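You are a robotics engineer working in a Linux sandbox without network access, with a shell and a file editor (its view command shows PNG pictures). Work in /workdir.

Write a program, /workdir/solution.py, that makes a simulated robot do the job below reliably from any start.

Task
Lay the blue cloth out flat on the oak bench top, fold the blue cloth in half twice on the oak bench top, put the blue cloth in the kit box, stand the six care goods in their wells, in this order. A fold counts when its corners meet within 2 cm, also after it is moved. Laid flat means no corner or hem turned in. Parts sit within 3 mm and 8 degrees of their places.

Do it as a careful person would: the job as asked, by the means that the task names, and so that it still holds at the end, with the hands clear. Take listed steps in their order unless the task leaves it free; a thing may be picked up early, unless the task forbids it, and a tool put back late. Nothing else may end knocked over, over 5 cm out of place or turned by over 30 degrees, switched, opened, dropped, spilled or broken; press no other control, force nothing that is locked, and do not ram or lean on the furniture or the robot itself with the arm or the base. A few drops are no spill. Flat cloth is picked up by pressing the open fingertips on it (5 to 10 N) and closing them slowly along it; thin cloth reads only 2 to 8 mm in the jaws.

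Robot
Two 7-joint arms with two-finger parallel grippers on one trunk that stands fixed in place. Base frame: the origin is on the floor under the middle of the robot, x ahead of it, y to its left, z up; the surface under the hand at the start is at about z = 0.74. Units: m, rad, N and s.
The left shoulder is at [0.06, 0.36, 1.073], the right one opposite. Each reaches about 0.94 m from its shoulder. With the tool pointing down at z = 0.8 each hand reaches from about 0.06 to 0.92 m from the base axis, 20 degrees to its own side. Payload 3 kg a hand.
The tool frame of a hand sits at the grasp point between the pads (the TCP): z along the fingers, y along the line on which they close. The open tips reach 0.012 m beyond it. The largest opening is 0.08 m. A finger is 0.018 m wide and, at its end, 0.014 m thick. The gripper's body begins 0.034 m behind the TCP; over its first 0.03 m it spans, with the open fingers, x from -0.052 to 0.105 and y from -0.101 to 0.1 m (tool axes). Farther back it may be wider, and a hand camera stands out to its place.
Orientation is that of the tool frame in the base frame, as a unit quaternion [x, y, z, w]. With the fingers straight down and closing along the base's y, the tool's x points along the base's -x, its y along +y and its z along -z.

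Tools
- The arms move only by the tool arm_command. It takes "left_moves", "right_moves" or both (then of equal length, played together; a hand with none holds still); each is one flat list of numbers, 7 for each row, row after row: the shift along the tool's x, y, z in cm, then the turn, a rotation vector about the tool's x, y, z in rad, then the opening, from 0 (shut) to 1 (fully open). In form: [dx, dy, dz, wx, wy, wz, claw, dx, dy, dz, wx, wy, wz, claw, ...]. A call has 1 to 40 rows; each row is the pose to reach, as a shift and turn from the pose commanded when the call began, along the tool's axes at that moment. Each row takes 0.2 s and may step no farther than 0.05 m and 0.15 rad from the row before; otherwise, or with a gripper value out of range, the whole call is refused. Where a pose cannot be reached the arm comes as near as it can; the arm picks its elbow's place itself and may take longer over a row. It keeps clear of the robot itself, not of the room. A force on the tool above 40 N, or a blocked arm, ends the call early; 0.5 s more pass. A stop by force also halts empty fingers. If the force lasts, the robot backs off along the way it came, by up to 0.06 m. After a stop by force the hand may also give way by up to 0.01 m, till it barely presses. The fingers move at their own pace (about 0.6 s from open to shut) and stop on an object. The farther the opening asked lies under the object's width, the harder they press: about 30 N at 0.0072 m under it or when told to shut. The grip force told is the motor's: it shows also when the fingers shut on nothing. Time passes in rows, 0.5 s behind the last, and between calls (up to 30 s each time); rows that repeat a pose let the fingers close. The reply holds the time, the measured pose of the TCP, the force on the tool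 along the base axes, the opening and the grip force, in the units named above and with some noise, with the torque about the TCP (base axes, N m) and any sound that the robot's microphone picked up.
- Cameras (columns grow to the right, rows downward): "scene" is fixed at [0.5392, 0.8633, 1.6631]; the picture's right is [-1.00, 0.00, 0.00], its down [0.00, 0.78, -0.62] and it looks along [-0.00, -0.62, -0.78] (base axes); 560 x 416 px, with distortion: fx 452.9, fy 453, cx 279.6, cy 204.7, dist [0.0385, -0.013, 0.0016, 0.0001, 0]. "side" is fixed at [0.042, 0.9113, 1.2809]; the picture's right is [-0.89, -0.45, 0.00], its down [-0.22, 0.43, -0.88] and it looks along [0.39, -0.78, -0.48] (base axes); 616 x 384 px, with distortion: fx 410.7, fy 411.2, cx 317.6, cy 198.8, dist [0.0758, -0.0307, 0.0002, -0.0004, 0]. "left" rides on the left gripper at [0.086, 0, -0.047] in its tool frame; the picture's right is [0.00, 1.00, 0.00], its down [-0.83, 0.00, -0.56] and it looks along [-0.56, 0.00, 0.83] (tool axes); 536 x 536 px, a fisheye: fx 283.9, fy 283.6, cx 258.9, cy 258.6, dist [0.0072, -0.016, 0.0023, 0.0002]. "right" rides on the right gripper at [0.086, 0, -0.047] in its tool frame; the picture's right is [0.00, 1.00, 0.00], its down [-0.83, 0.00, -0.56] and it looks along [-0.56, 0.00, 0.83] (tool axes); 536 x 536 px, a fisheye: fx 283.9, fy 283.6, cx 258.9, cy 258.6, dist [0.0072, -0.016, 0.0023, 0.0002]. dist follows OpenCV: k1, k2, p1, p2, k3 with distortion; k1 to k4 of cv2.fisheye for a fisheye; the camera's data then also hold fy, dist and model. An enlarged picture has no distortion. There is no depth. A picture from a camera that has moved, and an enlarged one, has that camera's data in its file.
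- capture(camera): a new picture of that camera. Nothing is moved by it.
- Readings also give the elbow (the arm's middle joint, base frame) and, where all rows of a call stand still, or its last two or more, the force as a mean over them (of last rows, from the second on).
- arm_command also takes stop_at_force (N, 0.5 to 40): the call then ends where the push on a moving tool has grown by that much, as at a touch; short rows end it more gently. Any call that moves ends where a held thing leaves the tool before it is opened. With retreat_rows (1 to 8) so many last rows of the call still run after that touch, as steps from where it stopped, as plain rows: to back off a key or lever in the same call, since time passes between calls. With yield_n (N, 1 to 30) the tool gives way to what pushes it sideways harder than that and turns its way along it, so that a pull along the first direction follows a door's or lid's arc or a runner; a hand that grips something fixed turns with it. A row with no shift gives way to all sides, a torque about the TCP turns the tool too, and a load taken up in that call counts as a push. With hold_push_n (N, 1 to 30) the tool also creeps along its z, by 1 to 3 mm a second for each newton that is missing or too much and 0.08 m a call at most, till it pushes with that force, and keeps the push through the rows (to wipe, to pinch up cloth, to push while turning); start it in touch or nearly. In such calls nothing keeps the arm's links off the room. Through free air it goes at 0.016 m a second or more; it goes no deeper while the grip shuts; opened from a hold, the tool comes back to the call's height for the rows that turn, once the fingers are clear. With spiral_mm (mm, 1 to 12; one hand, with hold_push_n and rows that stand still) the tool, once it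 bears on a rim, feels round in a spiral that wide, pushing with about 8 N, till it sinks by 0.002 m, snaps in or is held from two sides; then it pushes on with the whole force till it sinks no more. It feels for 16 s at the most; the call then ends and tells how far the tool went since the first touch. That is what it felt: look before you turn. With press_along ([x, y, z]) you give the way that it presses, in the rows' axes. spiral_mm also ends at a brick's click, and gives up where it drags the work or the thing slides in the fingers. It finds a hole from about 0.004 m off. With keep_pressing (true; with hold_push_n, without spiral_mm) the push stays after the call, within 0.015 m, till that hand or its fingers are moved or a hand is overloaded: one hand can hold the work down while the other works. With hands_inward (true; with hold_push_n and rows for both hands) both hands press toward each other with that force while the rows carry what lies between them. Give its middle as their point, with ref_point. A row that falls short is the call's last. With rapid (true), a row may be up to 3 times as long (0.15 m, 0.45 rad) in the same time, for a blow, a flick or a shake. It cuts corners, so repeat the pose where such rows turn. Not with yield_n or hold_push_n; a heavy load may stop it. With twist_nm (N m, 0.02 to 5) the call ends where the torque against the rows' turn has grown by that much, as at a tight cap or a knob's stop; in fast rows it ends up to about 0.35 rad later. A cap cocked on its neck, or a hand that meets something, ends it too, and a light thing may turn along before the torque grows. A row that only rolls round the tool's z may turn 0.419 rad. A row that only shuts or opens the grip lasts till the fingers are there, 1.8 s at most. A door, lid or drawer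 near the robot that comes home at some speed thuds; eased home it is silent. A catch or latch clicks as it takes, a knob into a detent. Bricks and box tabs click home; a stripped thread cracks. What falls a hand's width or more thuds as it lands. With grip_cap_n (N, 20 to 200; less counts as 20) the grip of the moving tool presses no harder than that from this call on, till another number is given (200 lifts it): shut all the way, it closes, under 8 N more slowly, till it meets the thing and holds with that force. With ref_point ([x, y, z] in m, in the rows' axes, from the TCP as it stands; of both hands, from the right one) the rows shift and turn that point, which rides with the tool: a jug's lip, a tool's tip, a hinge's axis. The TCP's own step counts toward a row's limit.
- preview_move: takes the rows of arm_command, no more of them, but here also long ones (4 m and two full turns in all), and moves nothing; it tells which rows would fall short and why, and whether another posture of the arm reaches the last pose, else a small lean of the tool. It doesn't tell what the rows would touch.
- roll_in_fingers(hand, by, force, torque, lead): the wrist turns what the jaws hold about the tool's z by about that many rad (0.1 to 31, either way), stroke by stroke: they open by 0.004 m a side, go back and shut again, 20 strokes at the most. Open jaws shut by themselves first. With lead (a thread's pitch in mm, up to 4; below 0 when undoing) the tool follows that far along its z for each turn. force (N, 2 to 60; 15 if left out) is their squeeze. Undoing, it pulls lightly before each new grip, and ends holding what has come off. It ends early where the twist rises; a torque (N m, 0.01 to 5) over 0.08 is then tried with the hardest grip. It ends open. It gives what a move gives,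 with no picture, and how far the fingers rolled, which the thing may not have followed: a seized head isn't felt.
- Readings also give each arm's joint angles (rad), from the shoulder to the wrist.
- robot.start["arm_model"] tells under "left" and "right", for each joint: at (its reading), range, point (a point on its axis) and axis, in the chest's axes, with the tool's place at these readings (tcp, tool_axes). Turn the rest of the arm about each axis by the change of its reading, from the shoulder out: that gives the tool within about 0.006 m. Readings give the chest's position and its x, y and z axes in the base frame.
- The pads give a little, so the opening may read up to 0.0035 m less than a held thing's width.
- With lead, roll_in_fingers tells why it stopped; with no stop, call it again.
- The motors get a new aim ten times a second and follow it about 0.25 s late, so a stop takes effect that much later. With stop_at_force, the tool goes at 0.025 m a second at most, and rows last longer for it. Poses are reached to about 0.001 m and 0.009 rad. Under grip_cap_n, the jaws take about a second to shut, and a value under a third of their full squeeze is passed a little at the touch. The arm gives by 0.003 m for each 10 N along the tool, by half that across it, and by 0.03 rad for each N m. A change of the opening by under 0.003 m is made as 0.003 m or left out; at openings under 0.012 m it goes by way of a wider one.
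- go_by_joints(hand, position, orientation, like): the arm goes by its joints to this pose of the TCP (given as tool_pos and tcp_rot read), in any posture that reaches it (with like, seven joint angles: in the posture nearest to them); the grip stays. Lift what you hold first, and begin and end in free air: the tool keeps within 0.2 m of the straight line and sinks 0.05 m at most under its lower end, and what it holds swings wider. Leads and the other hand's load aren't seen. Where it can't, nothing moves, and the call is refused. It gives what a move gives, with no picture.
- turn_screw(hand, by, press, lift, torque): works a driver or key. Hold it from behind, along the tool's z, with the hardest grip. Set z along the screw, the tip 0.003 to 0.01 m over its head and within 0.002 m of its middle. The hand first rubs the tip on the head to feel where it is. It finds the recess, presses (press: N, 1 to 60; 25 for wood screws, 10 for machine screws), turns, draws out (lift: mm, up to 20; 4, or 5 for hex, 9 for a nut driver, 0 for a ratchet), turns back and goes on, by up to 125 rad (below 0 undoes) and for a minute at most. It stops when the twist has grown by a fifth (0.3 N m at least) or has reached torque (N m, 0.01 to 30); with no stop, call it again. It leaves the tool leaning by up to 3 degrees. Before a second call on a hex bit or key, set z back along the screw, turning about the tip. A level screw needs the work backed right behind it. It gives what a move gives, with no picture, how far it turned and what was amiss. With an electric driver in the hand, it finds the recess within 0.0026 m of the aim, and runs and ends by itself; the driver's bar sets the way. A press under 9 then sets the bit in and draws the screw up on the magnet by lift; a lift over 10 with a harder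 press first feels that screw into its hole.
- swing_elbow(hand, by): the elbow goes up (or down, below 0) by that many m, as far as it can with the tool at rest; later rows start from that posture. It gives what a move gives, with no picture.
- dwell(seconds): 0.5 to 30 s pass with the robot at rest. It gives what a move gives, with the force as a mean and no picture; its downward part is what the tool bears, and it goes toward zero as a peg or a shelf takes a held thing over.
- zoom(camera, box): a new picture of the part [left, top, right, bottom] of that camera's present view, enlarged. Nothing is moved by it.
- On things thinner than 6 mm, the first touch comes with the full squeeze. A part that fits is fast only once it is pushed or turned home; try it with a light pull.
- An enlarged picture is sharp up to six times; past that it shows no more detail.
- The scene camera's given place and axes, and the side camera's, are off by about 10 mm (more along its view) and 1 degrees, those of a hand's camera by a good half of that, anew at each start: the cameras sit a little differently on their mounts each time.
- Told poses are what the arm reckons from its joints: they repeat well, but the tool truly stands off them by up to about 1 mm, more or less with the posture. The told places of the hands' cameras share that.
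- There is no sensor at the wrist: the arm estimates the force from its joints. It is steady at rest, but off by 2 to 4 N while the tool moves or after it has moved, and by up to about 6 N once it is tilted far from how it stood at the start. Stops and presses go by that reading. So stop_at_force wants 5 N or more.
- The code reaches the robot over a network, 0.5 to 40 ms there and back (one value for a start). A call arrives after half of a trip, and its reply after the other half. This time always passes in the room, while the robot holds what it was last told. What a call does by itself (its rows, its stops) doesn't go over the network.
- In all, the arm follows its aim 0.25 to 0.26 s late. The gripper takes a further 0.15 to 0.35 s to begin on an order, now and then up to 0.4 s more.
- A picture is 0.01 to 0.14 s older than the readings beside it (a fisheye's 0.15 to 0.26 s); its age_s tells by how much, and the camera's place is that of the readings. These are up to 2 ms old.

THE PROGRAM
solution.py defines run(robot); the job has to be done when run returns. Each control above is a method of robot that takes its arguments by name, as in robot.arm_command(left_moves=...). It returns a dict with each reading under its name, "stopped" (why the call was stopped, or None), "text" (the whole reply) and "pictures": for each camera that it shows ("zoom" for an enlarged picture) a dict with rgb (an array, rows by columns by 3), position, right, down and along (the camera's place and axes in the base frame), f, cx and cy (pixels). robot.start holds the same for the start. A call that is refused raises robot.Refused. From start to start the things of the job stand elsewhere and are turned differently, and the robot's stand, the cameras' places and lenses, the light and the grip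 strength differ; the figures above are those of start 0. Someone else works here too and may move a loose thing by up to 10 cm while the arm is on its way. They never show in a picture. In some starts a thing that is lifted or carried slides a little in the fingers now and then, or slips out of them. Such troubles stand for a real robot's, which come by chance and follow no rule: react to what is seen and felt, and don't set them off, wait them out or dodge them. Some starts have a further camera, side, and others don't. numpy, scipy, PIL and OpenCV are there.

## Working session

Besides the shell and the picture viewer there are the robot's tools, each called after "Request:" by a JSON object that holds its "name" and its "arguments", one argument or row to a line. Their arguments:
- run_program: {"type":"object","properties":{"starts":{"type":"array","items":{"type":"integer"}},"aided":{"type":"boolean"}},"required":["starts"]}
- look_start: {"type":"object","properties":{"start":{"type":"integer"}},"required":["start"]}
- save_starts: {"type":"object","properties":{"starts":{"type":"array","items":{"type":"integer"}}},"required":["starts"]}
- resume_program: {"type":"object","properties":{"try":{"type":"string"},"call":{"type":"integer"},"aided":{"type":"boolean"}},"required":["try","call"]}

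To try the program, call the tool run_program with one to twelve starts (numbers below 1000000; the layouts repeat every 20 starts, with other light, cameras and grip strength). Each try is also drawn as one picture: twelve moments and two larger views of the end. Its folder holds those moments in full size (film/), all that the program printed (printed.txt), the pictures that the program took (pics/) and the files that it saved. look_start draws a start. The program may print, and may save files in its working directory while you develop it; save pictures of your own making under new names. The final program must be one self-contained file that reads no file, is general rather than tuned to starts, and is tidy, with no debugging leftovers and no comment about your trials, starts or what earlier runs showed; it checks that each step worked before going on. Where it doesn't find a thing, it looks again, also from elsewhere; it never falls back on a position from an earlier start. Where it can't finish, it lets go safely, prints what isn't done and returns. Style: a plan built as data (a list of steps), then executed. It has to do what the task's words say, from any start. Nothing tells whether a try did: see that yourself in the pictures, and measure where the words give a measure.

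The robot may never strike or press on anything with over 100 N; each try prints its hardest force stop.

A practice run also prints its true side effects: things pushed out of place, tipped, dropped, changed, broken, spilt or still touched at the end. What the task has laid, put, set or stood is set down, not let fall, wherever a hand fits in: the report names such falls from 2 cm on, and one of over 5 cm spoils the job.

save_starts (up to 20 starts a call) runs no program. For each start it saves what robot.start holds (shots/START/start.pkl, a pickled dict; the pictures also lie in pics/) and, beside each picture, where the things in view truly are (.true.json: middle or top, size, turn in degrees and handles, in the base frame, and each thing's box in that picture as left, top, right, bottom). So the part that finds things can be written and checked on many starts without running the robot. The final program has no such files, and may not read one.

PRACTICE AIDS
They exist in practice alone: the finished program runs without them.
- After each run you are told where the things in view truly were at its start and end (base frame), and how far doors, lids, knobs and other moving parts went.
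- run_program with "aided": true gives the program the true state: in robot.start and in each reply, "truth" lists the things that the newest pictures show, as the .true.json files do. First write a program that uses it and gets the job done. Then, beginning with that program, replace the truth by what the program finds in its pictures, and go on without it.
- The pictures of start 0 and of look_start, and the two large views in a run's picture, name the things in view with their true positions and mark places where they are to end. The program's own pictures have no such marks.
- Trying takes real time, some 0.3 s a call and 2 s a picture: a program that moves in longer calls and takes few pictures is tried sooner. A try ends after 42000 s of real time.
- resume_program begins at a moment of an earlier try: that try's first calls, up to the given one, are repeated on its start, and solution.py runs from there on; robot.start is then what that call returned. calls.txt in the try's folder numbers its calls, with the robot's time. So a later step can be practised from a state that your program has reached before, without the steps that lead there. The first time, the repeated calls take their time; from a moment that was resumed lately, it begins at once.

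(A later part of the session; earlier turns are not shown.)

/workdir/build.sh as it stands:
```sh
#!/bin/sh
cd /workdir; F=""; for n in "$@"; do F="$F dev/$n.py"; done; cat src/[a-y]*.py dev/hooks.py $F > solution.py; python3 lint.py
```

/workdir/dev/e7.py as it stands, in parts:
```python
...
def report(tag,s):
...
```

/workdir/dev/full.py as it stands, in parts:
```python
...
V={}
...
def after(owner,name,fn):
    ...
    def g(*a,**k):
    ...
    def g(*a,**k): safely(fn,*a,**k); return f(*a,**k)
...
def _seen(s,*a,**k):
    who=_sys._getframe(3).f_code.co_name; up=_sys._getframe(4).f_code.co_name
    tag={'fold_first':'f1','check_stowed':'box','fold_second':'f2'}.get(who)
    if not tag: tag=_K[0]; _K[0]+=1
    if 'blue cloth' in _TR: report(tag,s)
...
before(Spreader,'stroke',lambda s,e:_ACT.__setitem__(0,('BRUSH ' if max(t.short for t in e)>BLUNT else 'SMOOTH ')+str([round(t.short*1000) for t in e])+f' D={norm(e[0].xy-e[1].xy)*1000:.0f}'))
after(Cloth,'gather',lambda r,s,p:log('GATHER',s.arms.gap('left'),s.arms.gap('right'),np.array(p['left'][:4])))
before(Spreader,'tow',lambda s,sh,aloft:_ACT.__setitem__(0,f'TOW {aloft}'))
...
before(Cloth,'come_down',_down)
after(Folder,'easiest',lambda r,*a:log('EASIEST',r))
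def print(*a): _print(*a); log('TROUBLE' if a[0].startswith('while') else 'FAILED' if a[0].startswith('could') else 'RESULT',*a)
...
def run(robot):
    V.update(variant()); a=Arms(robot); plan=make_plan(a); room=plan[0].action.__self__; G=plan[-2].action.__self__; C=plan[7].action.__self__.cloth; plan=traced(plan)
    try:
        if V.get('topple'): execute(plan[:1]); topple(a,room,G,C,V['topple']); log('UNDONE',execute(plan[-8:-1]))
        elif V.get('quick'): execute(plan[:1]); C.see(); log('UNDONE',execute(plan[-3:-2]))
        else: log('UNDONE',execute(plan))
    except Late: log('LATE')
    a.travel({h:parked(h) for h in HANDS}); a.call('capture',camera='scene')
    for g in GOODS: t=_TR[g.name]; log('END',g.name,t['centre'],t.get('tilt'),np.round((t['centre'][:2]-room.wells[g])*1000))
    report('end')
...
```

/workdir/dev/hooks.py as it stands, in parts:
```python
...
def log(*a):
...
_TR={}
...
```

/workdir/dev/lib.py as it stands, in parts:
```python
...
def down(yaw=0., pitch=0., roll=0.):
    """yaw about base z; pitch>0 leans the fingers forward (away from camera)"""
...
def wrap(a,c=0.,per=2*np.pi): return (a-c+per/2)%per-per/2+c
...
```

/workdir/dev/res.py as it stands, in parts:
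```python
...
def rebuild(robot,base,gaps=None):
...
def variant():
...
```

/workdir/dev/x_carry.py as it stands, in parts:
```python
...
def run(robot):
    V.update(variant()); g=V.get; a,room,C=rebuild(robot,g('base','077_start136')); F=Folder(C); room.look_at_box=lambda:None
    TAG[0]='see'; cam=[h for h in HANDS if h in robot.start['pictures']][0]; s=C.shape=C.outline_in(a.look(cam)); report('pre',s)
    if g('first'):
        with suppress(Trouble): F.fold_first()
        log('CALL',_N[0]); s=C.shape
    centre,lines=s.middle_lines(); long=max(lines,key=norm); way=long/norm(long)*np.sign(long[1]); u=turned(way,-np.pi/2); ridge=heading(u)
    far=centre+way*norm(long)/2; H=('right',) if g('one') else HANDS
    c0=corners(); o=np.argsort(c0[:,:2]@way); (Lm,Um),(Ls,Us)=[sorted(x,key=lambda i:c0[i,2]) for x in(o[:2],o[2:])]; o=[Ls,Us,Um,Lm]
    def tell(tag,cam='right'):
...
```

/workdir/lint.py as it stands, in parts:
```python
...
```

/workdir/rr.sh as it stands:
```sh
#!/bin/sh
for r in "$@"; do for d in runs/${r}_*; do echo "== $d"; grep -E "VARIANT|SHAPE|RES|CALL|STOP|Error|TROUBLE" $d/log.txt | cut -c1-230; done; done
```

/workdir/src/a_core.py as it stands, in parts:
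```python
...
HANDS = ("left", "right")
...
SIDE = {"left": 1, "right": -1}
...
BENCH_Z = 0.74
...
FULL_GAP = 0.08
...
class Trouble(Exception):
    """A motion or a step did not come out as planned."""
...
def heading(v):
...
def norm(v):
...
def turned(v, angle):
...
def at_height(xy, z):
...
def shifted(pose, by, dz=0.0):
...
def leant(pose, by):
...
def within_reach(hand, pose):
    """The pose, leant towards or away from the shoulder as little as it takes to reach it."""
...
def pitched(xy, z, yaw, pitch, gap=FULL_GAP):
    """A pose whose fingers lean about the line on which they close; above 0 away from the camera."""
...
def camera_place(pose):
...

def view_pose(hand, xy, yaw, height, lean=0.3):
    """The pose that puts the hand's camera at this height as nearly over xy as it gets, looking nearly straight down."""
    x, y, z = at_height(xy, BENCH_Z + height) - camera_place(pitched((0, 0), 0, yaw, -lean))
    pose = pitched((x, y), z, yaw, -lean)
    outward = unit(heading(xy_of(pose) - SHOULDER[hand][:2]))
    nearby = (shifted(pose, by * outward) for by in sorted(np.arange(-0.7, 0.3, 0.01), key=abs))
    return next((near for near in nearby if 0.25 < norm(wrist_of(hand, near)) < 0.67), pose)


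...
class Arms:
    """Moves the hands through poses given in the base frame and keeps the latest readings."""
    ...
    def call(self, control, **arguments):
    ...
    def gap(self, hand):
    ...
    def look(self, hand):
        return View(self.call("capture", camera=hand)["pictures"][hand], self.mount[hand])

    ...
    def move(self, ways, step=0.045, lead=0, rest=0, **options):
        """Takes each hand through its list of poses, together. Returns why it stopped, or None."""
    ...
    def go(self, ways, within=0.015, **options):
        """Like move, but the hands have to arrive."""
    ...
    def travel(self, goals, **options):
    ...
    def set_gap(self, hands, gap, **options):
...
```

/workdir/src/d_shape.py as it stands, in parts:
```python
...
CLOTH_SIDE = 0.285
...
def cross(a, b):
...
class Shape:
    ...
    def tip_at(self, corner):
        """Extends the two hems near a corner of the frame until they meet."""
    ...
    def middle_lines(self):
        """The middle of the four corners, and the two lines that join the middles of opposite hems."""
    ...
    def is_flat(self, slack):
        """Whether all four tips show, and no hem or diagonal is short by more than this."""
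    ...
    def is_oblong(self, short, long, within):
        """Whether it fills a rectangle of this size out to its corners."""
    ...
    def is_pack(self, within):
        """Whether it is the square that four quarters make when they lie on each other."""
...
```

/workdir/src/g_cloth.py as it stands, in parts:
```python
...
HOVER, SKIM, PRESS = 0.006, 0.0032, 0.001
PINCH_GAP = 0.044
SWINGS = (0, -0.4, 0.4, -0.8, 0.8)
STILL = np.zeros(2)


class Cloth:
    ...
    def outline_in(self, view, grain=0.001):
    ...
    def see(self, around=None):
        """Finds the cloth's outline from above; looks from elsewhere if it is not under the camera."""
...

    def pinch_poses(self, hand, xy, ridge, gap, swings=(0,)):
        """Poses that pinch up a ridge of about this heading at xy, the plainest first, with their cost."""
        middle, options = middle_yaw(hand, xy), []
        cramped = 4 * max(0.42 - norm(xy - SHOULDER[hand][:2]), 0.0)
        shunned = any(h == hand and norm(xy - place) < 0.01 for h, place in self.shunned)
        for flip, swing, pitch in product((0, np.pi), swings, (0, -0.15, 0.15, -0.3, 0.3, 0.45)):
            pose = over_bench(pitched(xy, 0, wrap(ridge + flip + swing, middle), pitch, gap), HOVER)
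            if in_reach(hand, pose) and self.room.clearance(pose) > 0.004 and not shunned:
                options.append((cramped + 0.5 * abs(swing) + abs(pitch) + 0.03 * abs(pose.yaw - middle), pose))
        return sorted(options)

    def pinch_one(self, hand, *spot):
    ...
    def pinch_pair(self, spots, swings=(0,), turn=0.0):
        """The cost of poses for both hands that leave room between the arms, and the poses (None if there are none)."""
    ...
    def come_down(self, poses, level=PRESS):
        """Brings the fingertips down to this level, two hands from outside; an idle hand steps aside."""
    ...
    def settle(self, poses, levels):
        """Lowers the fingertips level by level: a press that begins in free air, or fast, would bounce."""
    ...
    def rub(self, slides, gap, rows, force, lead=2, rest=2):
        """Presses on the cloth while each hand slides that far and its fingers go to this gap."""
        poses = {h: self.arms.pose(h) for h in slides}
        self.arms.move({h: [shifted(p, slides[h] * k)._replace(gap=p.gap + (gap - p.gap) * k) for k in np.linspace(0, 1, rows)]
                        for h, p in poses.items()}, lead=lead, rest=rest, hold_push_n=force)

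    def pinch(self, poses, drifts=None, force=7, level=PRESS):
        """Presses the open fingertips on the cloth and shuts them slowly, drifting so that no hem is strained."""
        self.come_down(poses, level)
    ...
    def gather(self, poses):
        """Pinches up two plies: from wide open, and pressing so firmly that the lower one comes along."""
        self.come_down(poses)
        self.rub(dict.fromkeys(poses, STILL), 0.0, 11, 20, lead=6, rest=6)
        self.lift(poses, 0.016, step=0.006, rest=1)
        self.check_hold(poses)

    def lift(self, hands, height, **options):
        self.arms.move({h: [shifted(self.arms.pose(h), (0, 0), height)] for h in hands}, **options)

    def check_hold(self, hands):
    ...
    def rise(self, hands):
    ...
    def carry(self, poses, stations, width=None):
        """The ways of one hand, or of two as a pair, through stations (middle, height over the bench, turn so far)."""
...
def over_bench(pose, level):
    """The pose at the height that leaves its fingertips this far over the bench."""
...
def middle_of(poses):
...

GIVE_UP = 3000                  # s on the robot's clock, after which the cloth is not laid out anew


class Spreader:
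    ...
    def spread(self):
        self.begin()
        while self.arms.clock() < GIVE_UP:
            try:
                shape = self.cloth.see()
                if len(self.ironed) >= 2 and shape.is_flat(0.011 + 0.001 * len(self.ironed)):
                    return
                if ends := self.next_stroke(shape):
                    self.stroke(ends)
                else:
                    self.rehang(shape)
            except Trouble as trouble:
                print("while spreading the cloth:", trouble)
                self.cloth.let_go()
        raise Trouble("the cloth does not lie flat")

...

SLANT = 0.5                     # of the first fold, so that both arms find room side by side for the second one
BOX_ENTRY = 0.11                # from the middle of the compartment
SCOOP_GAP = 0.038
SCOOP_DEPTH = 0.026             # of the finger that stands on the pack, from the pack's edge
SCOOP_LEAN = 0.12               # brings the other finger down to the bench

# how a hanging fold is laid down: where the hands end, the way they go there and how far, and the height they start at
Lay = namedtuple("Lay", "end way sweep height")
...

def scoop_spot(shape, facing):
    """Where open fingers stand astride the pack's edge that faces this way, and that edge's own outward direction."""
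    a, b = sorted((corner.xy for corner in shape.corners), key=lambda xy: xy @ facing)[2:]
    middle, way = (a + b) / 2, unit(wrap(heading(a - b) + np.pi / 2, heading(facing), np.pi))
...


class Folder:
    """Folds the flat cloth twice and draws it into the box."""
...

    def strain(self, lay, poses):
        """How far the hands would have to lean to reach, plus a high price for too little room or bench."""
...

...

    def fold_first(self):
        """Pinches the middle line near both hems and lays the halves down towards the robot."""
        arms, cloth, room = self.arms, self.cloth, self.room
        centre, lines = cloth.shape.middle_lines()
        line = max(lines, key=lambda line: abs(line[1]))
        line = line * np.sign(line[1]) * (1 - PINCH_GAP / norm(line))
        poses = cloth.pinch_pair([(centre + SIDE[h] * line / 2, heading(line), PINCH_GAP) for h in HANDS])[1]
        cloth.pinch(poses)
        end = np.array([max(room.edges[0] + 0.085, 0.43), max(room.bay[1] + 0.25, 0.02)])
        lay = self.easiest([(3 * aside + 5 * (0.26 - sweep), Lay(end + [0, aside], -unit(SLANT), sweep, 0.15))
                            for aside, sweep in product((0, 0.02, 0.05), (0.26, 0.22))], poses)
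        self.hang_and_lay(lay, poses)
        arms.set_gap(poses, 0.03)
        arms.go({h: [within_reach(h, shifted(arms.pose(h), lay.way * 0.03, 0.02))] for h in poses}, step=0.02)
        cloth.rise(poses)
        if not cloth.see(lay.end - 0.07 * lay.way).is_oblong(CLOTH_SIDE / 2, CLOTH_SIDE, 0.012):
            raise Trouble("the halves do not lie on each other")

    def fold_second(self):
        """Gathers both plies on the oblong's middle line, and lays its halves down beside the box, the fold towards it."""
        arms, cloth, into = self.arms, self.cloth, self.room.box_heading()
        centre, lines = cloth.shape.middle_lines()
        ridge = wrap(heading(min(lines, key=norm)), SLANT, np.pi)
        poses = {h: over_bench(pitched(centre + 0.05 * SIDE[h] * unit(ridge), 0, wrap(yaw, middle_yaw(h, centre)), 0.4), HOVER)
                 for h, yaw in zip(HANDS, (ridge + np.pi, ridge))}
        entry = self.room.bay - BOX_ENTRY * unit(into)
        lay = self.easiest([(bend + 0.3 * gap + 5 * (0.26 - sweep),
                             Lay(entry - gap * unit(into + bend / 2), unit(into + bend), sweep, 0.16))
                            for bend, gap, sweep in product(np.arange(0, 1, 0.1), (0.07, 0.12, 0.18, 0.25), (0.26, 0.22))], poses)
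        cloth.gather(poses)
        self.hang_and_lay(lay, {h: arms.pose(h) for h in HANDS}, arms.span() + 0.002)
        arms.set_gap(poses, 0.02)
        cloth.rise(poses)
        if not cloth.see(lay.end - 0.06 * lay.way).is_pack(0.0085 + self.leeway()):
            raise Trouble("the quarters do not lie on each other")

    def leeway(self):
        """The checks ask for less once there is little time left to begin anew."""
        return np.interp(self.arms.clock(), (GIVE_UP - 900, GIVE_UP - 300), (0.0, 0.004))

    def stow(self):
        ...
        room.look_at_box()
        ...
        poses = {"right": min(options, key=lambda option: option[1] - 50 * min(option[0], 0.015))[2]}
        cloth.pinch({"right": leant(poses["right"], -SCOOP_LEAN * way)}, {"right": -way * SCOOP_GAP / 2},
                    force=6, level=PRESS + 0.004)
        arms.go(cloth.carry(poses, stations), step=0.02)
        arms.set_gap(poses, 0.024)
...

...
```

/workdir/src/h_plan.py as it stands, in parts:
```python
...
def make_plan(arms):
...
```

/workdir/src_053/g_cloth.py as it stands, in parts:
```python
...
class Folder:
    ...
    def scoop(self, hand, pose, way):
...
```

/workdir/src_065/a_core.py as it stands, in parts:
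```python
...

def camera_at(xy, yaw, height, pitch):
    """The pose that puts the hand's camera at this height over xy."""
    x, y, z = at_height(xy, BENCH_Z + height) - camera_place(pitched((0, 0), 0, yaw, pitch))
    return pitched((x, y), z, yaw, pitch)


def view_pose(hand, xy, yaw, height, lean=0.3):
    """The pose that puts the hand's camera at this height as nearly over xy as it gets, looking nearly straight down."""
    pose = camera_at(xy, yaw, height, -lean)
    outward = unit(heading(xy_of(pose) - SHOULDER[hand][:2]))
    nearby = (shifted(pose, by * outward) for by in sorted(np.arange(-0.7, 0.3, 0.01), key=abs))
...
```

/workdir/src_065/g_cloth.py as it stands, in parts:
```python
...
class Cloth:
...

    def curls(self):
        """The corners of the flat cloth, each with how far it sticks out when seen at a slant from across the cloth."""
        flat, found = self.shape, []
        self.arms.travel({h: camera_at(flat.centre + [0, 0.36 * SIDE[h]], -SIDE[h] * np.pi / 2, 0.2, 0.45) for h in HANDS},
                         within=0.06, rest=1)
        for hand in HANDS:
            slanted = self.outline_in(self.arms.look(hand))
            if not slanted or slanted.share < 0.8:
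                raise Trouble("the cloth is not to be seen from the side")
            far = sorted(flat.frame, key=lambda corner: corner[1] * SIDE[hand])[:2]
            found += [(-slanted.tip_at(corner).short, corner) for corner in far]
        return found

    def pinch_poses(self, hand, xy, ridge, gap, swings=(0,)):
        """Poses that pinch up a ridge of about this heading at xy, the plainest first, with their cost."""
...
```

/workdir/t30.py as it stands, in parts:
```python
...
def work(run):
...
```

```bash
cd /workdir; cp -r src src_077; python3 - <<'EOF'
import re
p='src/a_core.py'; s=open(p).read()
s=s.replace('''def view_pose(hand, xy, yaw, height, lean=0.3):
    """The pose that puts the hand's camera at this height as nearly over xy as it gets, looking nearly straight down."""
    x, y, z = at_height(xy, BENCH_Z + height) - camera_place(pitched((0, 0), 0, yaw, -lean))
    pose = pitched((x, y), z, yaw, -lean)
''','''def camera_at(xy, yaw, height, pitch):
    """The pose that puts the hand's camera at this height over xy."""
    x, y, z = at_height(xy, BENCH_Z + height) - camera_place(pitched((0, 0), 0, yaw, pitch))
    return pitched((x, y), z, yaw, pitch)


def view_pose(hand, xy, yaw, height, lean=0.3):
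    """The pose that puts the hand's camera at this height as nearly over xy as it gets, looking nearly straight down."""
    pose = camera_at(xy, yaw, height, -lean)
''')
open(p,'w').write(s)
p='src/g_cloth.py'; s=open(p).read()
s=s.replace('''    def pinch_poses(self, hand, xy, ridge, gap, swings=(0,)):''','''    def curls(self):
        """The corners of the flat cloth, each with how far it sticks out when seen at a slant from across the cloth."""
        flat, found = self.shape, []
        self.arms.travel({h: camera_at(flat.centre + [0, 0.36 * SIDE[h]], -SIDE[h] * np.pi / 2, 0.2, 0.45) for h in HANDS},
                         within=0.06, rest=1)
        for hand in HANDS:
            slanted = self.outline_in(self.arms.look(hand))
            if not slanted or slanted.share < 0.8:
                raise Trouble("the cloth is not to be seen from the side")
            far = sorted(flat.frame, key=lambda corner: corner[1] * SIDE[hand])[:2]
            found += [(-slanted.tip_at(corner).short, corner) for corner in far]
        return found

    def pinch_poses(self, hand, xy, ridge, gap, swings=(0,)):''')
s=s.replace('''        poses = {h: self.arms.pose(h) for h in slides}
        self.arms.move({h: [shifted(p, slides[h] * k)._replace(gap=p.gap + (gap - p.gap) * k) for k in np.linspace(0, 1, rows)]
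                        for h, p in poses.items()}, lead=lead, rest=rest, hold_push_n=force)
''','''        poses = {h: self.arms.pose(h) for h in slides}
        ways = {h: [shifted(p, slides[h] * k)._replace(gap=p.gap + (gap - p.gap) * k) for k in np.linspace(0, 1, rows)]
                for h, p in poses.items()}
        if self.arms.move(ways, lead=lead, rest=rest, hold_push_n=force):
            self.arms.set_gap(slides, gap, rest=rest)
''')
s=s.replace('''0.0, 11, 20, lead=6, rest=6)''','''0.0, 11, 12, lead=4, rest=6)''')
s=s.replace('''    def lift(self, hands, height, **options):''','''    def scoop(self, poses, way):
        """Takes hold of the pack's edge that faces this way: one finger stands on it, the other comes from the bench."""
        self.pinch({h: leant(p, -SCOOP_LEAN * way) for h, p in poses.items()}, dict.fromkeys(poses, -way * SCOOP_GAP / 2),
                   force=6, level=PRESS + 0.004)

    def lift(self, hands, height, **options):''')
s=s.replace('''PINCH_GAP = 0.044
''','''PINCH_GAP = 0.044
SCOOP_GAP = 0.038
SCOOP_DEPTH = 0.026             # of the finger that stands on the pack, from the pack's edge
SCOOP_LEAN = 0.12               # brings the other finger down to the bench
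''')
s=s.replace('''GIVE_UP = 3000                  # s on the robot's clock, after which the cloth is not laid out anew
''','''GIVE_UP = 3000                  # s on the robot's clock, after which the cloth is not laid out anew
FLAT = 0.007                    # how much a hem of the flat cloth may be short
''')
s=s.replace("shape.is_flat(0.011 + 0.001 * len(self.ironed))","shape.is_flat(FLAT + 0.001 * len(self.ironed))")
i=s.index('SLANT = 0.5'); j=s.index('def scoop_spot')
s=s[:i]+'''BOX_ENTRY = 0.11                # from the middle of the compartment
HANG = 0.17                     # a fold this high over the bench leaves both halves hanging
DRAG, LAID = 0.03, 0.021        # heights of the hand that draws a fold along, and that lets it go


'''+s[j:]
i=s.index('    def strain('); j=s.index('    def leeway(')
s=s[:i]+'''    def fold_first(self):
        """Pinches the middle line near both hems, lifts until both halves hang, and lays them down, the fold leading."""
        arms, cloth, room = self.arms, self.cloth, self.room
        centre, lines = cloth.shape.middle_lines()
        line = max(lines, key=lambda line: abs(line[1]))
        line = line * np.sign(line[1]) * (1 - PINCH_GAP / norm(line))
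        curled = max(cloth.curls(), key=lambda found: found[0])[1]
        way = np.array([np.sign(cross(line, curled - centre)), 0])      # a curled corner would be tucked if it lay below
        end = np.array([max(room.edges[0] + 0.085, 0.43), room.work[1]]) + 0.26 * np.maximum(way, 0)
        slope = [(end - before * way, height, np.pi / 2 - heading(line))
                 for before, height in ((0.26, HANG), (0.26, 0.15), (0.13, 0.105), (0.015, DRAG), (0.0, LAID))]
        poses = cloth.pinch_pair([(centre + SIDE[h] * line / 2, heading(line), PINCH_GAP) for h in HANDS])[1]
        cloth.pinch(poses)
        width = max(norm(line), TAUT)
        arms.go(cloth.carry(poses, [(centre, HANG, 0), slope[0]], width), step=0.025, rest=2)
        cloth.check_hold(poses)
        arms.go(cloth.carry(poses, slope[1:], width), step=0.025)
        arms.set_gap(poses, 0.03)
        arms.go({h: [within_reach(h, shifted(arms.pose(h), 0.03 * way, 0.02))] for h in poses}, step=0.02)
        cloth.rise(poses)
        if not cloth.see(end - 0.07 * way).is_oblong(CLOTH_SIDE / 2, CLOTH_SIDE, 0.010 + self.leeway()):
            raise Trouble("the halves do not lie on each other")

    def fold_second(self):
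        """Gathers both plies in the oblong's middle and lays its halves on each other; tidies the pack if need be."""
        cloth = self.cloth
        centre, lines = cloth.shape.middle_lines()
        poses = cloth.pinch_one("left", centre, heading(min(lines, key=norm)), FULL_GAP)
        cloth.gather(poses)
        pack = self.draw_over_edge(poses)
        for _ in range(2):
            if pack.is_pack(0.0085 + self.leeway()) or not pack.is_pack(0.04):
                break
            xy, way = scoop_spot(pack, np.array([0, -1]))
            poses = cloth.pinch_one("left", xy, heading(way) + np.pi / 2, SCOOP_GAP)
            cloth.scoop(poses, way)
            pack = self.draw_over_edge(poses)
        if not pack.is_pack(0.0085 + self.leeway()):
            raise Trouble("the quarters do not lie on each other")

    def draw_over_edge(self, poses):
        """Draws the held fold back over the bench's left edge, which smooths the plies, and lays it down facing the box."""
        arms, cloth, room = self.arms, self.cloth, self.room
        x, turn = np.clip(room.bay[0], 0.47, 0.62), -poses["left"].yaw
        beyond, end = np.array([(x, room.edges[3] + 0.05), (x, room.work[1] - 0.05)])
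        arms.go(cloth.carry(poses, [(middle_of(poses), HANG, 0), ((x, room.edges[3] - 0.1), HANG, turn)]), step=0.035)
        cloth.check_hold(poses)
        arms.go(cloth.carry(poses, [(beyond, HANG, turn), (beyond, DRAG, turn)]), step=0.035, rest=2)
        arms.go(cloth.carry(poses, [(beyond - [0, 0.2], DRAG, turn), (end, LAID, turn)]), step=0.025)
        arms.set_gap(poses, 0.02)
        cloth.rise(poses)
        return cloth.see(end + [0, 0.06])

'''+s[j:]
s=s.replace('''        cloth.pinch({"right": leant(poses["right"], -SCOOP_LEAN * way)}, {"right": -way * SCOOP_GAP / 2},
                    force=6, level=PRESS + 0.004)
''','''        cloth.scoop(poses, way)
''')
s=s.replace('''DRAG, LAID = 0.03, 0.021 ''','''TAUT = 0.241                    # between the hands that hold the first fold
DRAG, LAID = 0.03, 0.021 ''')
open(p,'w').write(s)
p='dev/full.py'; s=open(p).read()
s=s.replace("'fold_second':'f2'}","'draw_over_edge':'f2'}")
s=s.replace("after(Cloth,'gather',lambda r,s,p:log('GATHER',s.arms.gap('left'),s.arms.gap('right'),np.array(p['left'][:4])))","after(Cloth,'gather',lambda r,s,p:log('GATHER',s.arms.gap('left'),'0.0',np.array(p['left'][:4])))")
s=s.replace("after(Folder,'easiest',lambda r,*a:log('EASIEST',r))","def _curls(r,s):\n    c=np.array(_TR['blue cloth']['own_corners']); log('CURLS',[(int(round(1000*k)),int(round(1000*(c[np.argmin(norm(c[:,:2]-xy)),2]-.74)))) for k,xy in r])\nafter(Cloth,'curls',_curls)")
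s=s.replace("    V.update(variant()); a=Arms(robot); plan=make_plan(a);","    V.update(variant()); globals().update({k:v for k,v in V.items() if k.isupper()}); a=Arms(robot); plan=make_plan(a);")
open(p,'w').write(s)
EOF
cat > dev/x.py <<'EOF'
def run(robot):
    V.update(variant()); g=V.get; globals().update({k:v for k,v in V.items() if k.isupper()}); a,room,C=rebuild(robot,g('base','077_start136')); F=Folder(C); room.look_at_box=lambda:None
    TAG[0]='see'; cam=[h for h in HANDS if h in robot.start['pictures']][0]; s=C.shape=C.outline_in(a.look(cam)); report('pre',s)
    try:
        for name in g('steps','fold_first fold_second stow').split(): log('STEP',name,'call',_N[0]); getattr(F,name)()
    except Trouble as e: log('TROUBLE',e)
EOF
./build.sh res full x; echo "base='077_start136'" > queue.txt; grep -n "SHAPE\|STEP" runs/077_start132/log.txt | tail -8 | cut -c1-200
```

```text
attr? room min
attr? goods get
unused start_id
unused thing
313:SHAPE 14 area 0.893 frame [289 290] miss 52 | open 0.86 top 0.769 [245 264 244 240 394 301] [[124, -149], [123, 96], [-137, 147], [-109, -94]]
329:SHAPE 15 area 0.485 frame [165 389] miss 108 | open 0.48 top 0.77 [209 242 256 238 388  48] [[69, -186], [-48, -13], [65, 202], [-85, -4]]
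345:SHAPE 16 area 0.42 frame [152 403] miss 113 | open 0.43 top 0.769 [209 235 242 235 401  45] [[57, -196], [-39, -11], [54, 206], [-73, 1]]
361:SHAPE 17 area 0.426 frame [148 409] miss 110 | open 0.44 top 0.769 [222 237 233 230 407  28] [[45, -204], [-53, -4], [63, 204], [-55, 4]]
377:SHAPE 18 area 0.653 frame [230 290] miss 55 | open 0.64 top 0.777 [215 218 250 131 288 286] [[25, -122], [138, 61], [-60, 154], [-103, -93]]
388:SHAPE 19 area 0.263 frame [144 194] miss 31 | open 0.26 top 0.781 [180 150  47  41  43 146] [[61, -13], [-117, 19], [33, 19], [22, -27]]
404:SHAPE 20 area 0.436 frame [234 244] miss 80 | open 0.43 top 0.778 [172 193 213  49 236 193] [[54, -78], [64, 94], [-127, 74], [9, -90]]
414:SHAPE end | open 0.43 top 0.778 [172 193 213  49 236 193] [[54, -78], [64, 94], [-127, 74], [9, -90]]
```

Request:
{"name": "resume_program", "arguments": {
  "try": "077_start136",
  "call": 67,
  "aided": true
}}

```text
start 136: the program ran to its end; ended at 173 s after 16 calls; force stops 0; side effects: none; picture: runs/089_start136/film.png
truly, at the start (base frame, m): blue cloth middle [0.58, 0.122, 0.759], its own corners [[0.49, 0.161, 0.746], [0.555, 0.113, 0.741], [0.558, 0.06, 0.741], [0.643, 0.226, 0.742]], 28% lying open; oak bench top top [0.64, -0.19, 0.74], turned -90.0 degrees; kit box top [0.55, -0.368, 0.744], turned -90.0 degrees; teal wash bottle middle [0.397, -0.269, 0.775], turned -92.0 degrees; yellow wax stick middle [0.33, -0.369, 0.768], turned 71.0 degrees; pink polish jar middle [0.39, -0.493, 0.761], turned 126.0 degrees; red dusting brush middle [0.488, -0.602, 0.768], turned -29.0 degrees; green silk reel middle [0.382, -0.63, 0.763], turned -2.0 degrees; purple pearl vial middle [0.423, -0.76, 0.765], turned -21.0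 degrees; navy kit box middle [0.55, -0.42, 0.753], turned -90.0 degrees
truly, at the end (base frame, m): blue cloth middle [0.638, 0.088, 0.742], its own corners [[0.576, 0.235, 0.745], [0.564, -0.05, 0.745], [0.576, -0.053, 0.744], [0.573, 0.23, 0.741]], 50% lying open; oak bench top top [0.64, -0.19, 0.74], turned -90.0 degrees; kit box top [0.55, -0.368, 0.744], turned -90.0 degrees; teal wash bottle middle [0.397, -0.269, 0.775], turned -92.0 degrees; yellow wax stick middle [0.33, -0.369, 0.768], turned 71.0 degrees; pink polish jar middle [0.39, -0.493, 0.761], turned 126.0 degrees; red dusting brush middle [0.488, -0.602, 0.768], turned -29.0 degrees; green silk reel middle [0.382, -0.63, 0.763], turned -2.0 degrees; purple pearl vial middle [0.423, -0.76, 0.765], turned -21.0 degrees; navy kit box middle [0.55, -0.42, 0.753], turned -90.0 degrees; purple seed bead jar middle [0.925, 0.13, 0.782], turned -81.0 degrees
```

```bash
cd /workdir; grep -v "^#.*n=" runs/089_start136/log.txt | cut -c1-250; python3 t63.py 089
```

```text
VARIANT base='077_start136'
#1 snap1 right see ([[0.417, 0.238, 0.743], [0.443, -0.046, 0.744], [0.718, -0.022, 0.741], [0.695, 0.255, 0.743]], 0.95, 0.753)
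SHAPE pre area 0.949 frame [286 287] miss 12 [283 274 274 275] [393 389] tips [1, -3, 5, 2] | open 0.95 top 0.753 [285 276 277 278 397 392] [[-151, 132], [-125, -152], [150, -128], [127, 149]]
STEP fold_first call 1
#3 snap2 left see ([[0.417, 0.238, 0.743], [0.443, -0.046, 0.744], [0.718, -0.022, 0.741], [0.695, 0.255, 0.743]], 0.95, 0.753)
#4 snap3 right see ([[0.417, 0.238, 0.743], [0.443, -0.046, 0.744], [0.718, -0.022, 0.741], [0.695, 0.255, 0.743]], 0.95, 0.753)
CURLS [(4, 4), (-10, 1), (3, 3), (0, 3)]
DOWN [array([ 0.556 ,  0.222 ,  0.758 , -1.4792]), array([ 0.5775, -0.0118,  0.758 ,  1.6624])]
hold {'left': 0.0024, 'right': 0.0019}
hold {'left': 0.0024, 'right': 0.0019}
#15 snap4 left see ([[0.576, 0.235, 0.745], [0.564, -0.05, 0.745], [0.576, -0.053, 0.744], [0.573, 0.23, 0.741]], 0.5, 0.761)
SHAPE f1 area 0.496 frame [145 291] miss 15 | open 0.5 top 0.761 [285  12 283   7 288 280] [[4, 144], [-8, -140], [4, -144], [1, 140]]
TROUBLE the halves do not lie on each other
```

```bash
cd /workdir; sed -i 's/CLOTH_SIDE, 0.010 + self.leeway())/CLOTH_SIDE, OBLONG + self.leeway())/; s/^TAUT = 0.241 /OBLONG = 0.012\nTAUT = 0.241 /' src/g_cloth.py; ./build.sh res full x; echo "base='077_start136',steps='fold_second stow'" > queue.txt
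```

```text
attr? room min
attr? goods get
unused start_id
unused thing
```

Request:
{"name": "resume_program", "arguments": {
  "try": "089_start136",
  "call": 15,
  "aided": true
}}

```text
start 136: the program crashed; ended at 23 s after 1 calls; force stops 0; side effects: none; picture: runs/090_start136/film.png
truly, at the start (base frame, m): blue cloth middle [0.58, 0.122, 0.759], its own corners [[0.49, 0.161, 0.746], [0.555, 0.113, 0.741], [0.558, 0.06, 0.741], [0.643, 0.226, 0.742]], 28% lying open; oak bench top top [0.64, -0.19, 0.74], turned -90.0 degrees; kit box top [0.55, -0.368, 0.744], turned -90.0 degrees; teal wash bottle middle [0.397, -0.269, 0.775], turned -92.0 degrees; yellow wax stick middle [0.33, -0.369, 0.768], turned 71.0 degrees; pink polish jar middle [0.39, -0.493, 0.761], turned 126.0 degrees; red dusting brush middle [0.488, -0.602, 0.768], turned -29.0 degrees; green silk reel middle [0.382, -0.63, 0.763], turned -2.0 degrees; purple pearl vial middle [0.423, -0.76, 0.765], turned -21.0 degrees; navy kit box middle [0.55, -0.42, 0.753], turned -90.0 degrees
truly, at the end (base frame, m): blue cloth middle [0.58, 0.122, 0.759], its own corners [[0.49, 0.161, 0.746], [0.555, 0.113, 0.741], [0.558, 0.06, 0.741], [0.643, 0.226, 0.742]], 28% lying open; oak bench top top [0.64, -0.19, 0.74], turned -90.0 degrees; kit box top [0.55, -0.368, 0.744], turned -90.0 degrees; teal wash bottle middle [0.397, -0.269, 0.775], turned -92.0 degrees; yellow wax stick middle [0.33, -0.369, 0.768], turned 71.0 degrees; pink polish jar middle [0.39, -0.493, 0.761], turned 126.0 degrees; red dusting brush middle [0.488, -0.602, 0.768], turned -29.0 degrees; green silk reel middle [0.382, -0.63, 0.763], turned -2.0 degrees; purple pearl vial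 middle [0.423, -0.76, 0.765], turned -21.0 degrees; navy kit box middle [0.55, -0.42, 0.753], turned -90.0 degrees; orange seed bead jar middle [0.92, 0.31, 0.782], turned -99.0 degrees
Traceback (most recent call last):
  File "solution.py", line 1998, in run
    for name in g('steps','fold_first fold_second stow').split(): log('STEP',name,'call',_N[0]); getattr(F,name)()
                                                                                                 ~~~~~~~~~~~~~~~^^
  File "solution.py", line 1738, in fold_second
    centre, lines = cloth.shape.middle_lines()
                    ^^^^^^^^^^^^^^^^^^^^^^^^
AttributeError: 'NoneType' object has no attribute 'middle_lines'
```

```bash
cd /workdir; grep -v "^#.*n=" runs/090_start136/log.txt | cut -c1-250
```

```text
VARIANT base='077_start136',steps='fold_second stow'
#1 snap1 right see ([[0.49, 0.161, 0.746], [0.555, 0.113, 0.741], [0.558, 0.06, 0.741], [0.643, 0.226, 0.742]], 0.28, 0.796)
SHAPE pre | open 0.28 top 0.796 [ 80  53 186 166 121 143] [[-72, 21], [-6, -27], [-3, -80], [82, 86]]
STEP fold_second call 1
```

```bash
cd /workdir; tail -4 runs/089_start136/calls.txt | cut -c1-120; echo "base='077_start136',steps='fold_second stow'" > queue.txt
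```

```text
80 168.5 s arm_command
81 171.0 s arm_command
82 171.0 s capture
83 172.9 s go_by_joints
```

Request:
{"name": "resume_program", "arguments": {
  "try": "089_start136",
  "call": 82,
  "aided": true
}}

```text
start 136: the program ran to its end; ended at 260 s after 34 calls; force stops 0; side effects: none; picture: runs/091_start136/film.png
truly, at the start (base frame, m): blue cloth middle [0.58, 0.122, 0.759], its own corners [[0.49, 0.161, 0.746], [0.555, 0.113, 0.741], [0.558, 0.06, 0.741], [0.643, 0.226, 0.742]], 28% lying open; oak bench top top [0.64, -0.19, 0.74], turned -90.0 degrees; kit box top [0.55, -0.368, 0.744], turned -90.0 degrees; teal wash bottle middle [0.397, -0.269, 0.775], turned -92.0 degrees; yellow wax stick middle [0.33, -0.369, 0.768], turned 71.0 degrees; pink polish jar middle [0.39, -0.493, 0.761], turned 126.0 degrees; red dusting brush middle [0.488, -0.602, 0.768], turned -29.0 degrees; green silk reel middle [0.382, -0.63, 0.763], turned -2.0 degrees; purple pearl vial middle [0.423, -0.76, 0.765], turned -21.0 degrees; navy kit box middle [0.55, -0.42, 0.753], turned -90.0 degrees
truly, at the end (base frame, m): blue cloth middle [0.548, 0.087, 0.744], its own corners [[0.481, 0.146, 0.747], [0.475, 0.158, 0.741], [0.49, 0.17, 0.741], [0.486, 0.147, 0.743]], 27% lying open; oak bench top top [0.64, -0.19, 0.74], turned -90.0 degrees; kit box top [0.55, -0.368, 0.744], turned -90.0 degrees; teal wash bottle middle [0.397, -0.269, 0.775], turned -92.0 degrees; yellow wax stick middle [0.33, -0.369, 0.768], turned 71.0 degrees; pink polish jar middle [0.39, -0.493, 0.761], turned 126.0 degrees; red dusting brush middle [0.488, -0.602, 0.768], turned -29.0 degrees; green silk reel middle [0.382, -0.63, 0.763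], turned -2.0 degrees; purple pearl vial middle [0.423, -0.76, 0.765], turned -21.0 degrees; navy kit box middle [0.55, -0.42, 0.753], turned -90.0 degrees
```

```bash
cd /workdir; grep -v "^#.*n=" runs/091_start136/log.txt | cut -c1-250
```

```text
VARIANT base='077_start136',steps='fold_second stow'
#1 snap1 left see ([[0.576, 0.235, 0.745], [0.564, -0.05, 0.745], [0.576, -0.053, 0.744], [0.573, 0.23, 0.741]], 0.5, 0.761)
SHAPE pre area 0.495 frame [144 291] miss 15 | open 0.5 top 0.761 [285  12 283   7 288 280] [[4, 144], [-8, -140], [4, -144], [1, 140]]
STEP fold_second call 1
DOWN [array([ 0.6366,  0.0885,  0.758 , -0.0614])]
hold {'left': 0.0024}
GATHER 0.0024 0.0 [ 0.6366  0.0885  0.758  -0.0614]
hold {'left': 0.0024}
#12 snap2 left see ([[0.475, 0.132, 0.746], [0.48, 0.132, 0.741], [0.496, 0.15, 0.741], [0.476, 0.13, 0.741]], 0.27, 0.768)
SHAPE f2 area 0.265 frame [145 160] miss 18 | open 0.27 top 0.768 [ 7 24 28  5 28  4] [[-7, -4], [-2, -4], [14, 14], [-6, -6]]
DOWN [array([0.5572, 0.0019, 0.758 , 0.1407])]
hold {'left': 0.0031}
hold {'left': 0.0031}
#23 snap3 left see ([[0.494, 0.15, 0.747], [0.491, 0.159, 0.741], [0.509, 0.17, 0.741], [0.497, 0.148, 0.743]], 0.27, 0.768)
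SHAPE f2 area 0.264 frame [144 160] miss 15 | open 0.27 top 0.768 [11 21 25  5 25 12] [[-4, -7], [-7, 2], [11, 13], [-1, -9]]
DOWN [array([ 0.5547,  0.0157,  0.758 , -0.0578])]
hold {'left': 0.0029}
hold {'left': 0.0029}
#34 snap4 left see ([[0.481, 0.146, 0.747], [0.475, 0.158, 0.741], [0.49, 0.17, 0.741], [0.486, 0.147, 0.743]], 0.27, 0.768)
SHAPE f2 area 0.265 frame [144 160] miss 14 | open 0.27 top 0.768 [14 19 23  6 26 15] [[-2, -9], [-8, 3], [7, 15], [3, -8]]
TROUBLE the quarters do not lie on each other
```

```bash
cd /workdir; python3 t60.py 4 400 0.17 091/136:1,2,3,4; cat t60.py | head -30
```

```text
from off import *
# t60.py cols px halfsize(m) run/start:n,n : enhanced plan views round the cloth
cols=int(sys.argv[1]); N=int(sys.argv[2]); h=float(sys.argv[3]); ims=[]
for a in sys.argv[4:]:
    r,_,ns=a.partition(':'); run=f'runs/{r.replace("/","_start")}'
    for n in ns.split(','):
        d=load(glob.glob(run+f'/snap{int(n):03d}*.pkl')[0]); v=S.View(d['pic'],d['mount']); v.colour=np.float32(d['pic']['rgb'])
        C=np.array(d['cloth']['own_corners']); c=np.array(d['cloth']['centre'][:2]); g=2*h/N
        p=v.plan(c-h,c+h,.743,g)[:N,:N]; m=np.median(p[N//2-30:N//2+30,N//2-30:N//2+30].reshape(-1,3),0); p=np.ascontiguousarray(np.clip((p-m)*2.5+[90,130,190],0,255).astype(np.uint8)[::-1,::-1])
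        for i in np.argsort(C[:,2]):
            q=N-1-(C[i,:2]-c+h)/g; cv2.circle(p,(int(q[1]),int(q[0])),2,(255,0,0),-1); cv2.putText(p,f'{(C[i,2]-.74)*1000:.0f}',(int(q[1])+3,int(q[0])),0,.35,(255,255,255),1)
        cv2.putText(p,f'{r}:{n}',(4,14),0,.5,(0,0,0),1); ims.append(p)
grid(ims,cols)
```

View /workdir/v/s.png

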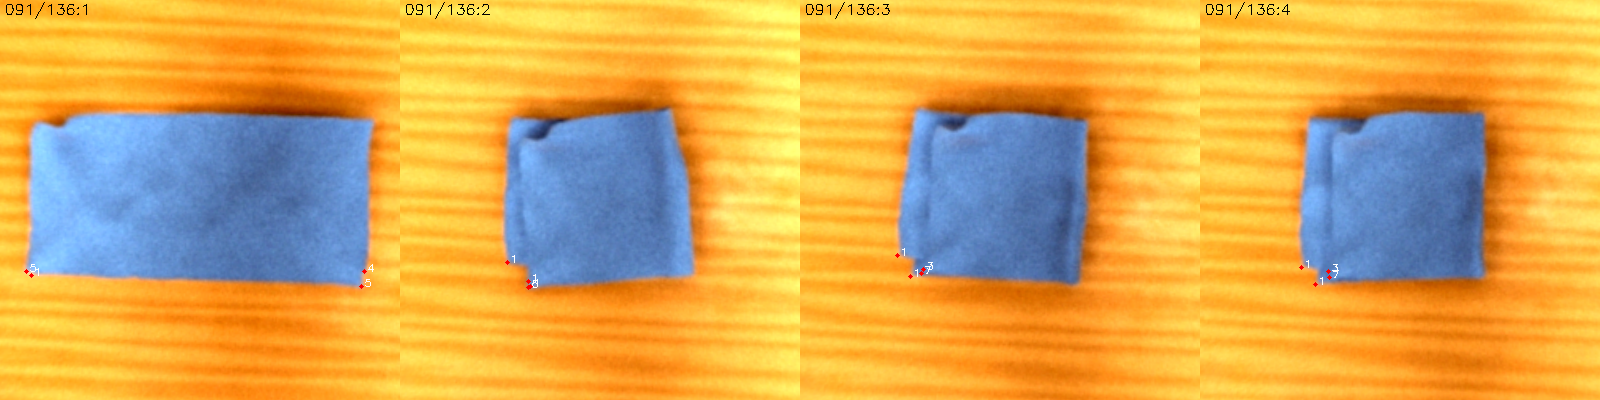

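View /workdir/runs/091_start136/film.png

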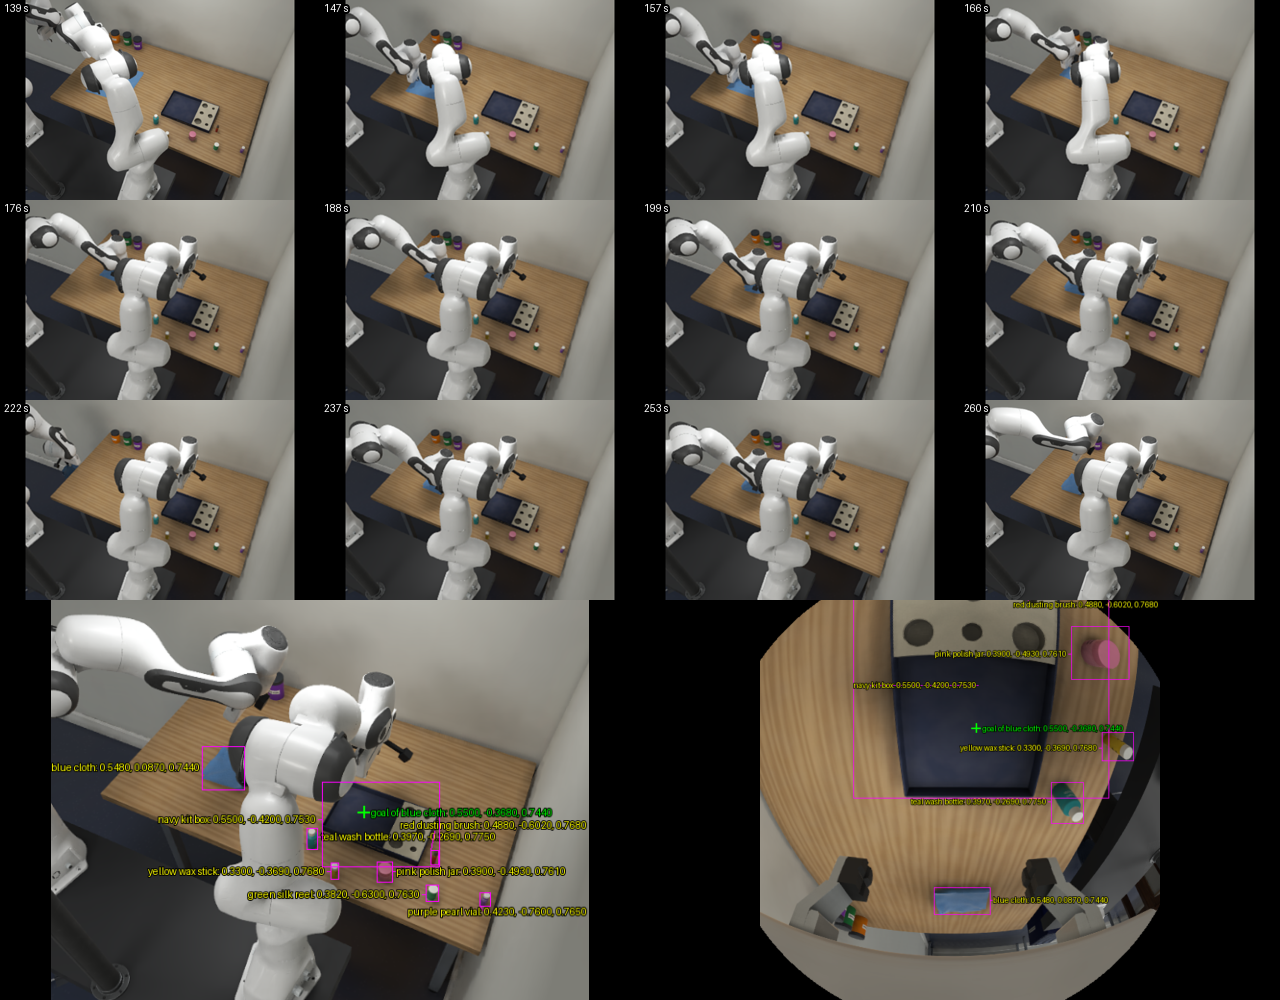

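```bash
cd /workdir; cp dev/x.py dev/x_steps.py; cat > dev/x.py <<'EOF'
def corners(): return np.array(_TR['blue cloth']['own_corners'])
def I(v): return np.int32(np.round(np.array(v)*1000)).tolist()
def run(robot):
    V.update(variant()); g=V.get; globals().update({k:v for k,v in V.items() if k.isupper()}); a,room,C=rebuild(robot,g('base','077_start136')); F=Folder(C); room.look_at_box=lambda:None; H='left'
    TAG[0]='see'; cam=[h for h in HANDS if h in robot.start['pictures']][0]; s=C.shape=C.outline_in(a.look(cam)); report('pre',s)
    centre,lines=s.middle_lines(); long=max(lines,key=norm); way=long/norm(long)*np.sign(long[1]); u=turned(way,-np.pi/2); ridge=heading(u)
    c0=corners(); o=np.argsort(c0[:,:2]@way); (Lb,Ub),(Lt,Ut)=[sorted(x,key=lambda i:c0[i,2]) for x in(o[:2],o[2:])]; o=[Ub,Lb,Lt,Ut]
    u*=np.sign((centre-c0[:,:2].mean(0))@u)    # towards the first fold
    def tell(tag):
        TAG[0]=tag; a.call('capture',camera=H); d=(corners()-c0)[o]
        log('RES',tag.ljust(7),'in',I(d[:,:2]@way*[1,1,-1,-1]),'u',I(d[:,:2]@u),'top',_TR['blue cloth']['top_z'],'o',a.gap(H),'z',round(a.pose(H).z,4),'F',a.force(H))
    def pack(tag):
        c=corners()[o]; c=c-c[0]; log('RES',tag.ljust(7),'y',I(c[:,1]),'x',I(c[:,0]),'gap',int(1000*norm(c[:,None,:2]-c[:,:2]).max()))
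    log('RES pre out',I((c0[o,:2]-centre)@way*[-1,-1,1,1]),'u',I((c0[o,:2]-centre)@u))
    pose=over_bench(pitched(centre+g('off',0)*u+g('shift',0)*way,0,wrap(ridge,0,np.pi),0,g('gap',.08)),HOVER); poses={H:pose}
    C.come_down(poses)
    for st in g('stages'):
        if st[0]=='r': C.rub({H:STILL},st[1],st[2],st[3],lead=st[4] if len(st)>4 else 2,rest=4 if st[1] else 6)
        if st[0]=='z': a.move({H:[over_bench(a.pose(H),st[1])]},step=.003,rest=1)
        if st[0]=='o': a.move({H:[a.pose(H)._replace(gap=k) for k in np.linspace(a.asked_gap[H],st[1],st[2])]},rest=3)
        if st[0]=='s': C.settle(poses,np.linspace(st[1]+.004,st[1],4))
        if g('each',1) or st is g('stages')[-1]: tell(st[0]+str(st[1]))
    if g('fold',1):
        C.lift(poses,.016,step=.006,rest=1); tell('lift'); F.draw_over_edge(poses); pack('pack')
EOF
./build.sh res full x; echo "stages=[('r',.07,2,12,4),('r',.06,2,12),('r',.04,3,12),('r',.02,3,12),('r',0.,3,12)],fold=0" > queue.txt
```

```text
attr? room min
attr? goods get
unused start_id
unused thing
```

Request:
{"name": "resume_program", "arguments": {
  "try": "089_start136",
  "call": 82,
  "aided": true
}}

```text
start 136: the program ran to its end; ended at 197 s after 13 calls; force stops 0; side effects: kit cloth is still touched; picture: runs/092_start136/film.png
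truly, at the start (base frame, m): blue cloth middle [0.58, 0.122, 0.759], its own corners [[0.49, 0.161, 0.746], [0.555, 0.113, 0.741], [0.558, 0.06, 0.741], [0.643, 0.226, 0.742]], 28% lying open; oak bench top top [0.64, -0.19, 0.74], turned -90.0 degrees; kit box top [0.55, -0.368, 0.744], turned -90.0 degrees; teal wash bottle middle [0.397, -0.269, 0.775], turned -92.0 degrees; yellow wax stick middle [0.33, -0.369, 0.768], turned 71.0 degrees; pink polish jar middle [0.39, -0.493, 0.761], turned 126.0 degrees; red dusting brush middle [0.488, -0.602, 0.768], turned -29.0 degrees; green silk reel middle [0.382, -0.63, 0.763], turned -2.0 degrees; purple pearl vial middle [0.423, -0.76, 0.765], turned -21.0 degrees; navy kit box middle [0.55, -0.42, 0.753], turned -90.0 degrees
truly, at the end (base frame, m): blue cloth middle [0.639, 0.086, 0.745], its own corners [[0.579, 0.204, 0.746], [0.563, -0.017, 0.745], [0.574, -0.023, 0.744], [0.576, 0.201, 0.741]], 39% lying open; oak bench top top [0.64, -0.19, 0.74], turned -90.0 degrees; kit box top [0.55, -0.368, 0.744], turned -90.0 degrees; teal wash bottle middle [0.397, -0.269, 0.775], turned -92.0 degrees; yellow wax stick middle [0.33, -0.369, 0.768], turned 71.0 degrees; pink polish jar middle [0.39, -0.493, 0.761], turned 126.0 degrees; red dusting brush middle [0.488, -0.602, 0.768], turned -29.0 degrees; green silk reel middle [0.382, -0.63, 0.763], turned -2.0 degrees; purple pearl vial middle [0.423, -0.76, 0.765], turned -21.0 degrees; navy kit box middle [0.55, -0.42, 0.753], turned -90.0 degrees; purple seed bead jar middle [0.925, 0.13, 0.782], turned -81.0 degrees; green seed bead jar middle [0.935, 0.22, 0.782], turned -90.0 degrees; orange seed bead jar middle [0.92, 0.31, 0.782], turned -99.0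 degrees
```

```bash
cd /workdir; ./rr.sh 092
```

```text
== runs/092_start136
VARIANT stages=[('r',.07,2,12,4),('r',.06,2,12),('r',.04,3,12),('r',.02,3,12),('r',0.,3,12)],fold=0
SHAPE pre area 0.495 frame [144 291] miss 15 | open 0.5 top 0.761 [285  12 283   7 288 280] [[4, 144], [-8, -140], [4, -144], [1, 140]]
RES pre out [140, 143, 140, 145] u [-71, -59, -66, -63]
RES r0.07   in [3, 3, 4, 5] u [1, 2, 2, 2] top 0.761 o 0.0706 z 0.7537 F [-0.5 -0.6 12.7]
RES r0.06   in [9, 10, 9, 10] u [2, 2, 2, 3] top 0.761 o 0.0583 z 0.7537 F [ 0.1 -1.3 11.4]
RES r0.04   in [19, 19, 18, 19] u [2, 2, 2, 3] top 0.766 o 0.0396 z 0.7538 F [ 0.2 -0.2 12.4]
RES r0.02   in [30, 29, 28, 29] u [0, 0, 3, 3] top 0.776 o 0.0194 z 0.7538 F [ 0.  -0.1 10.8]
RES r0.0    in [33, 30, 29, 31] u [-1, -2, 3, 3] top 0.778 o 0.0048 z 0.7538 F [-0.5  0.9 12.2]
```

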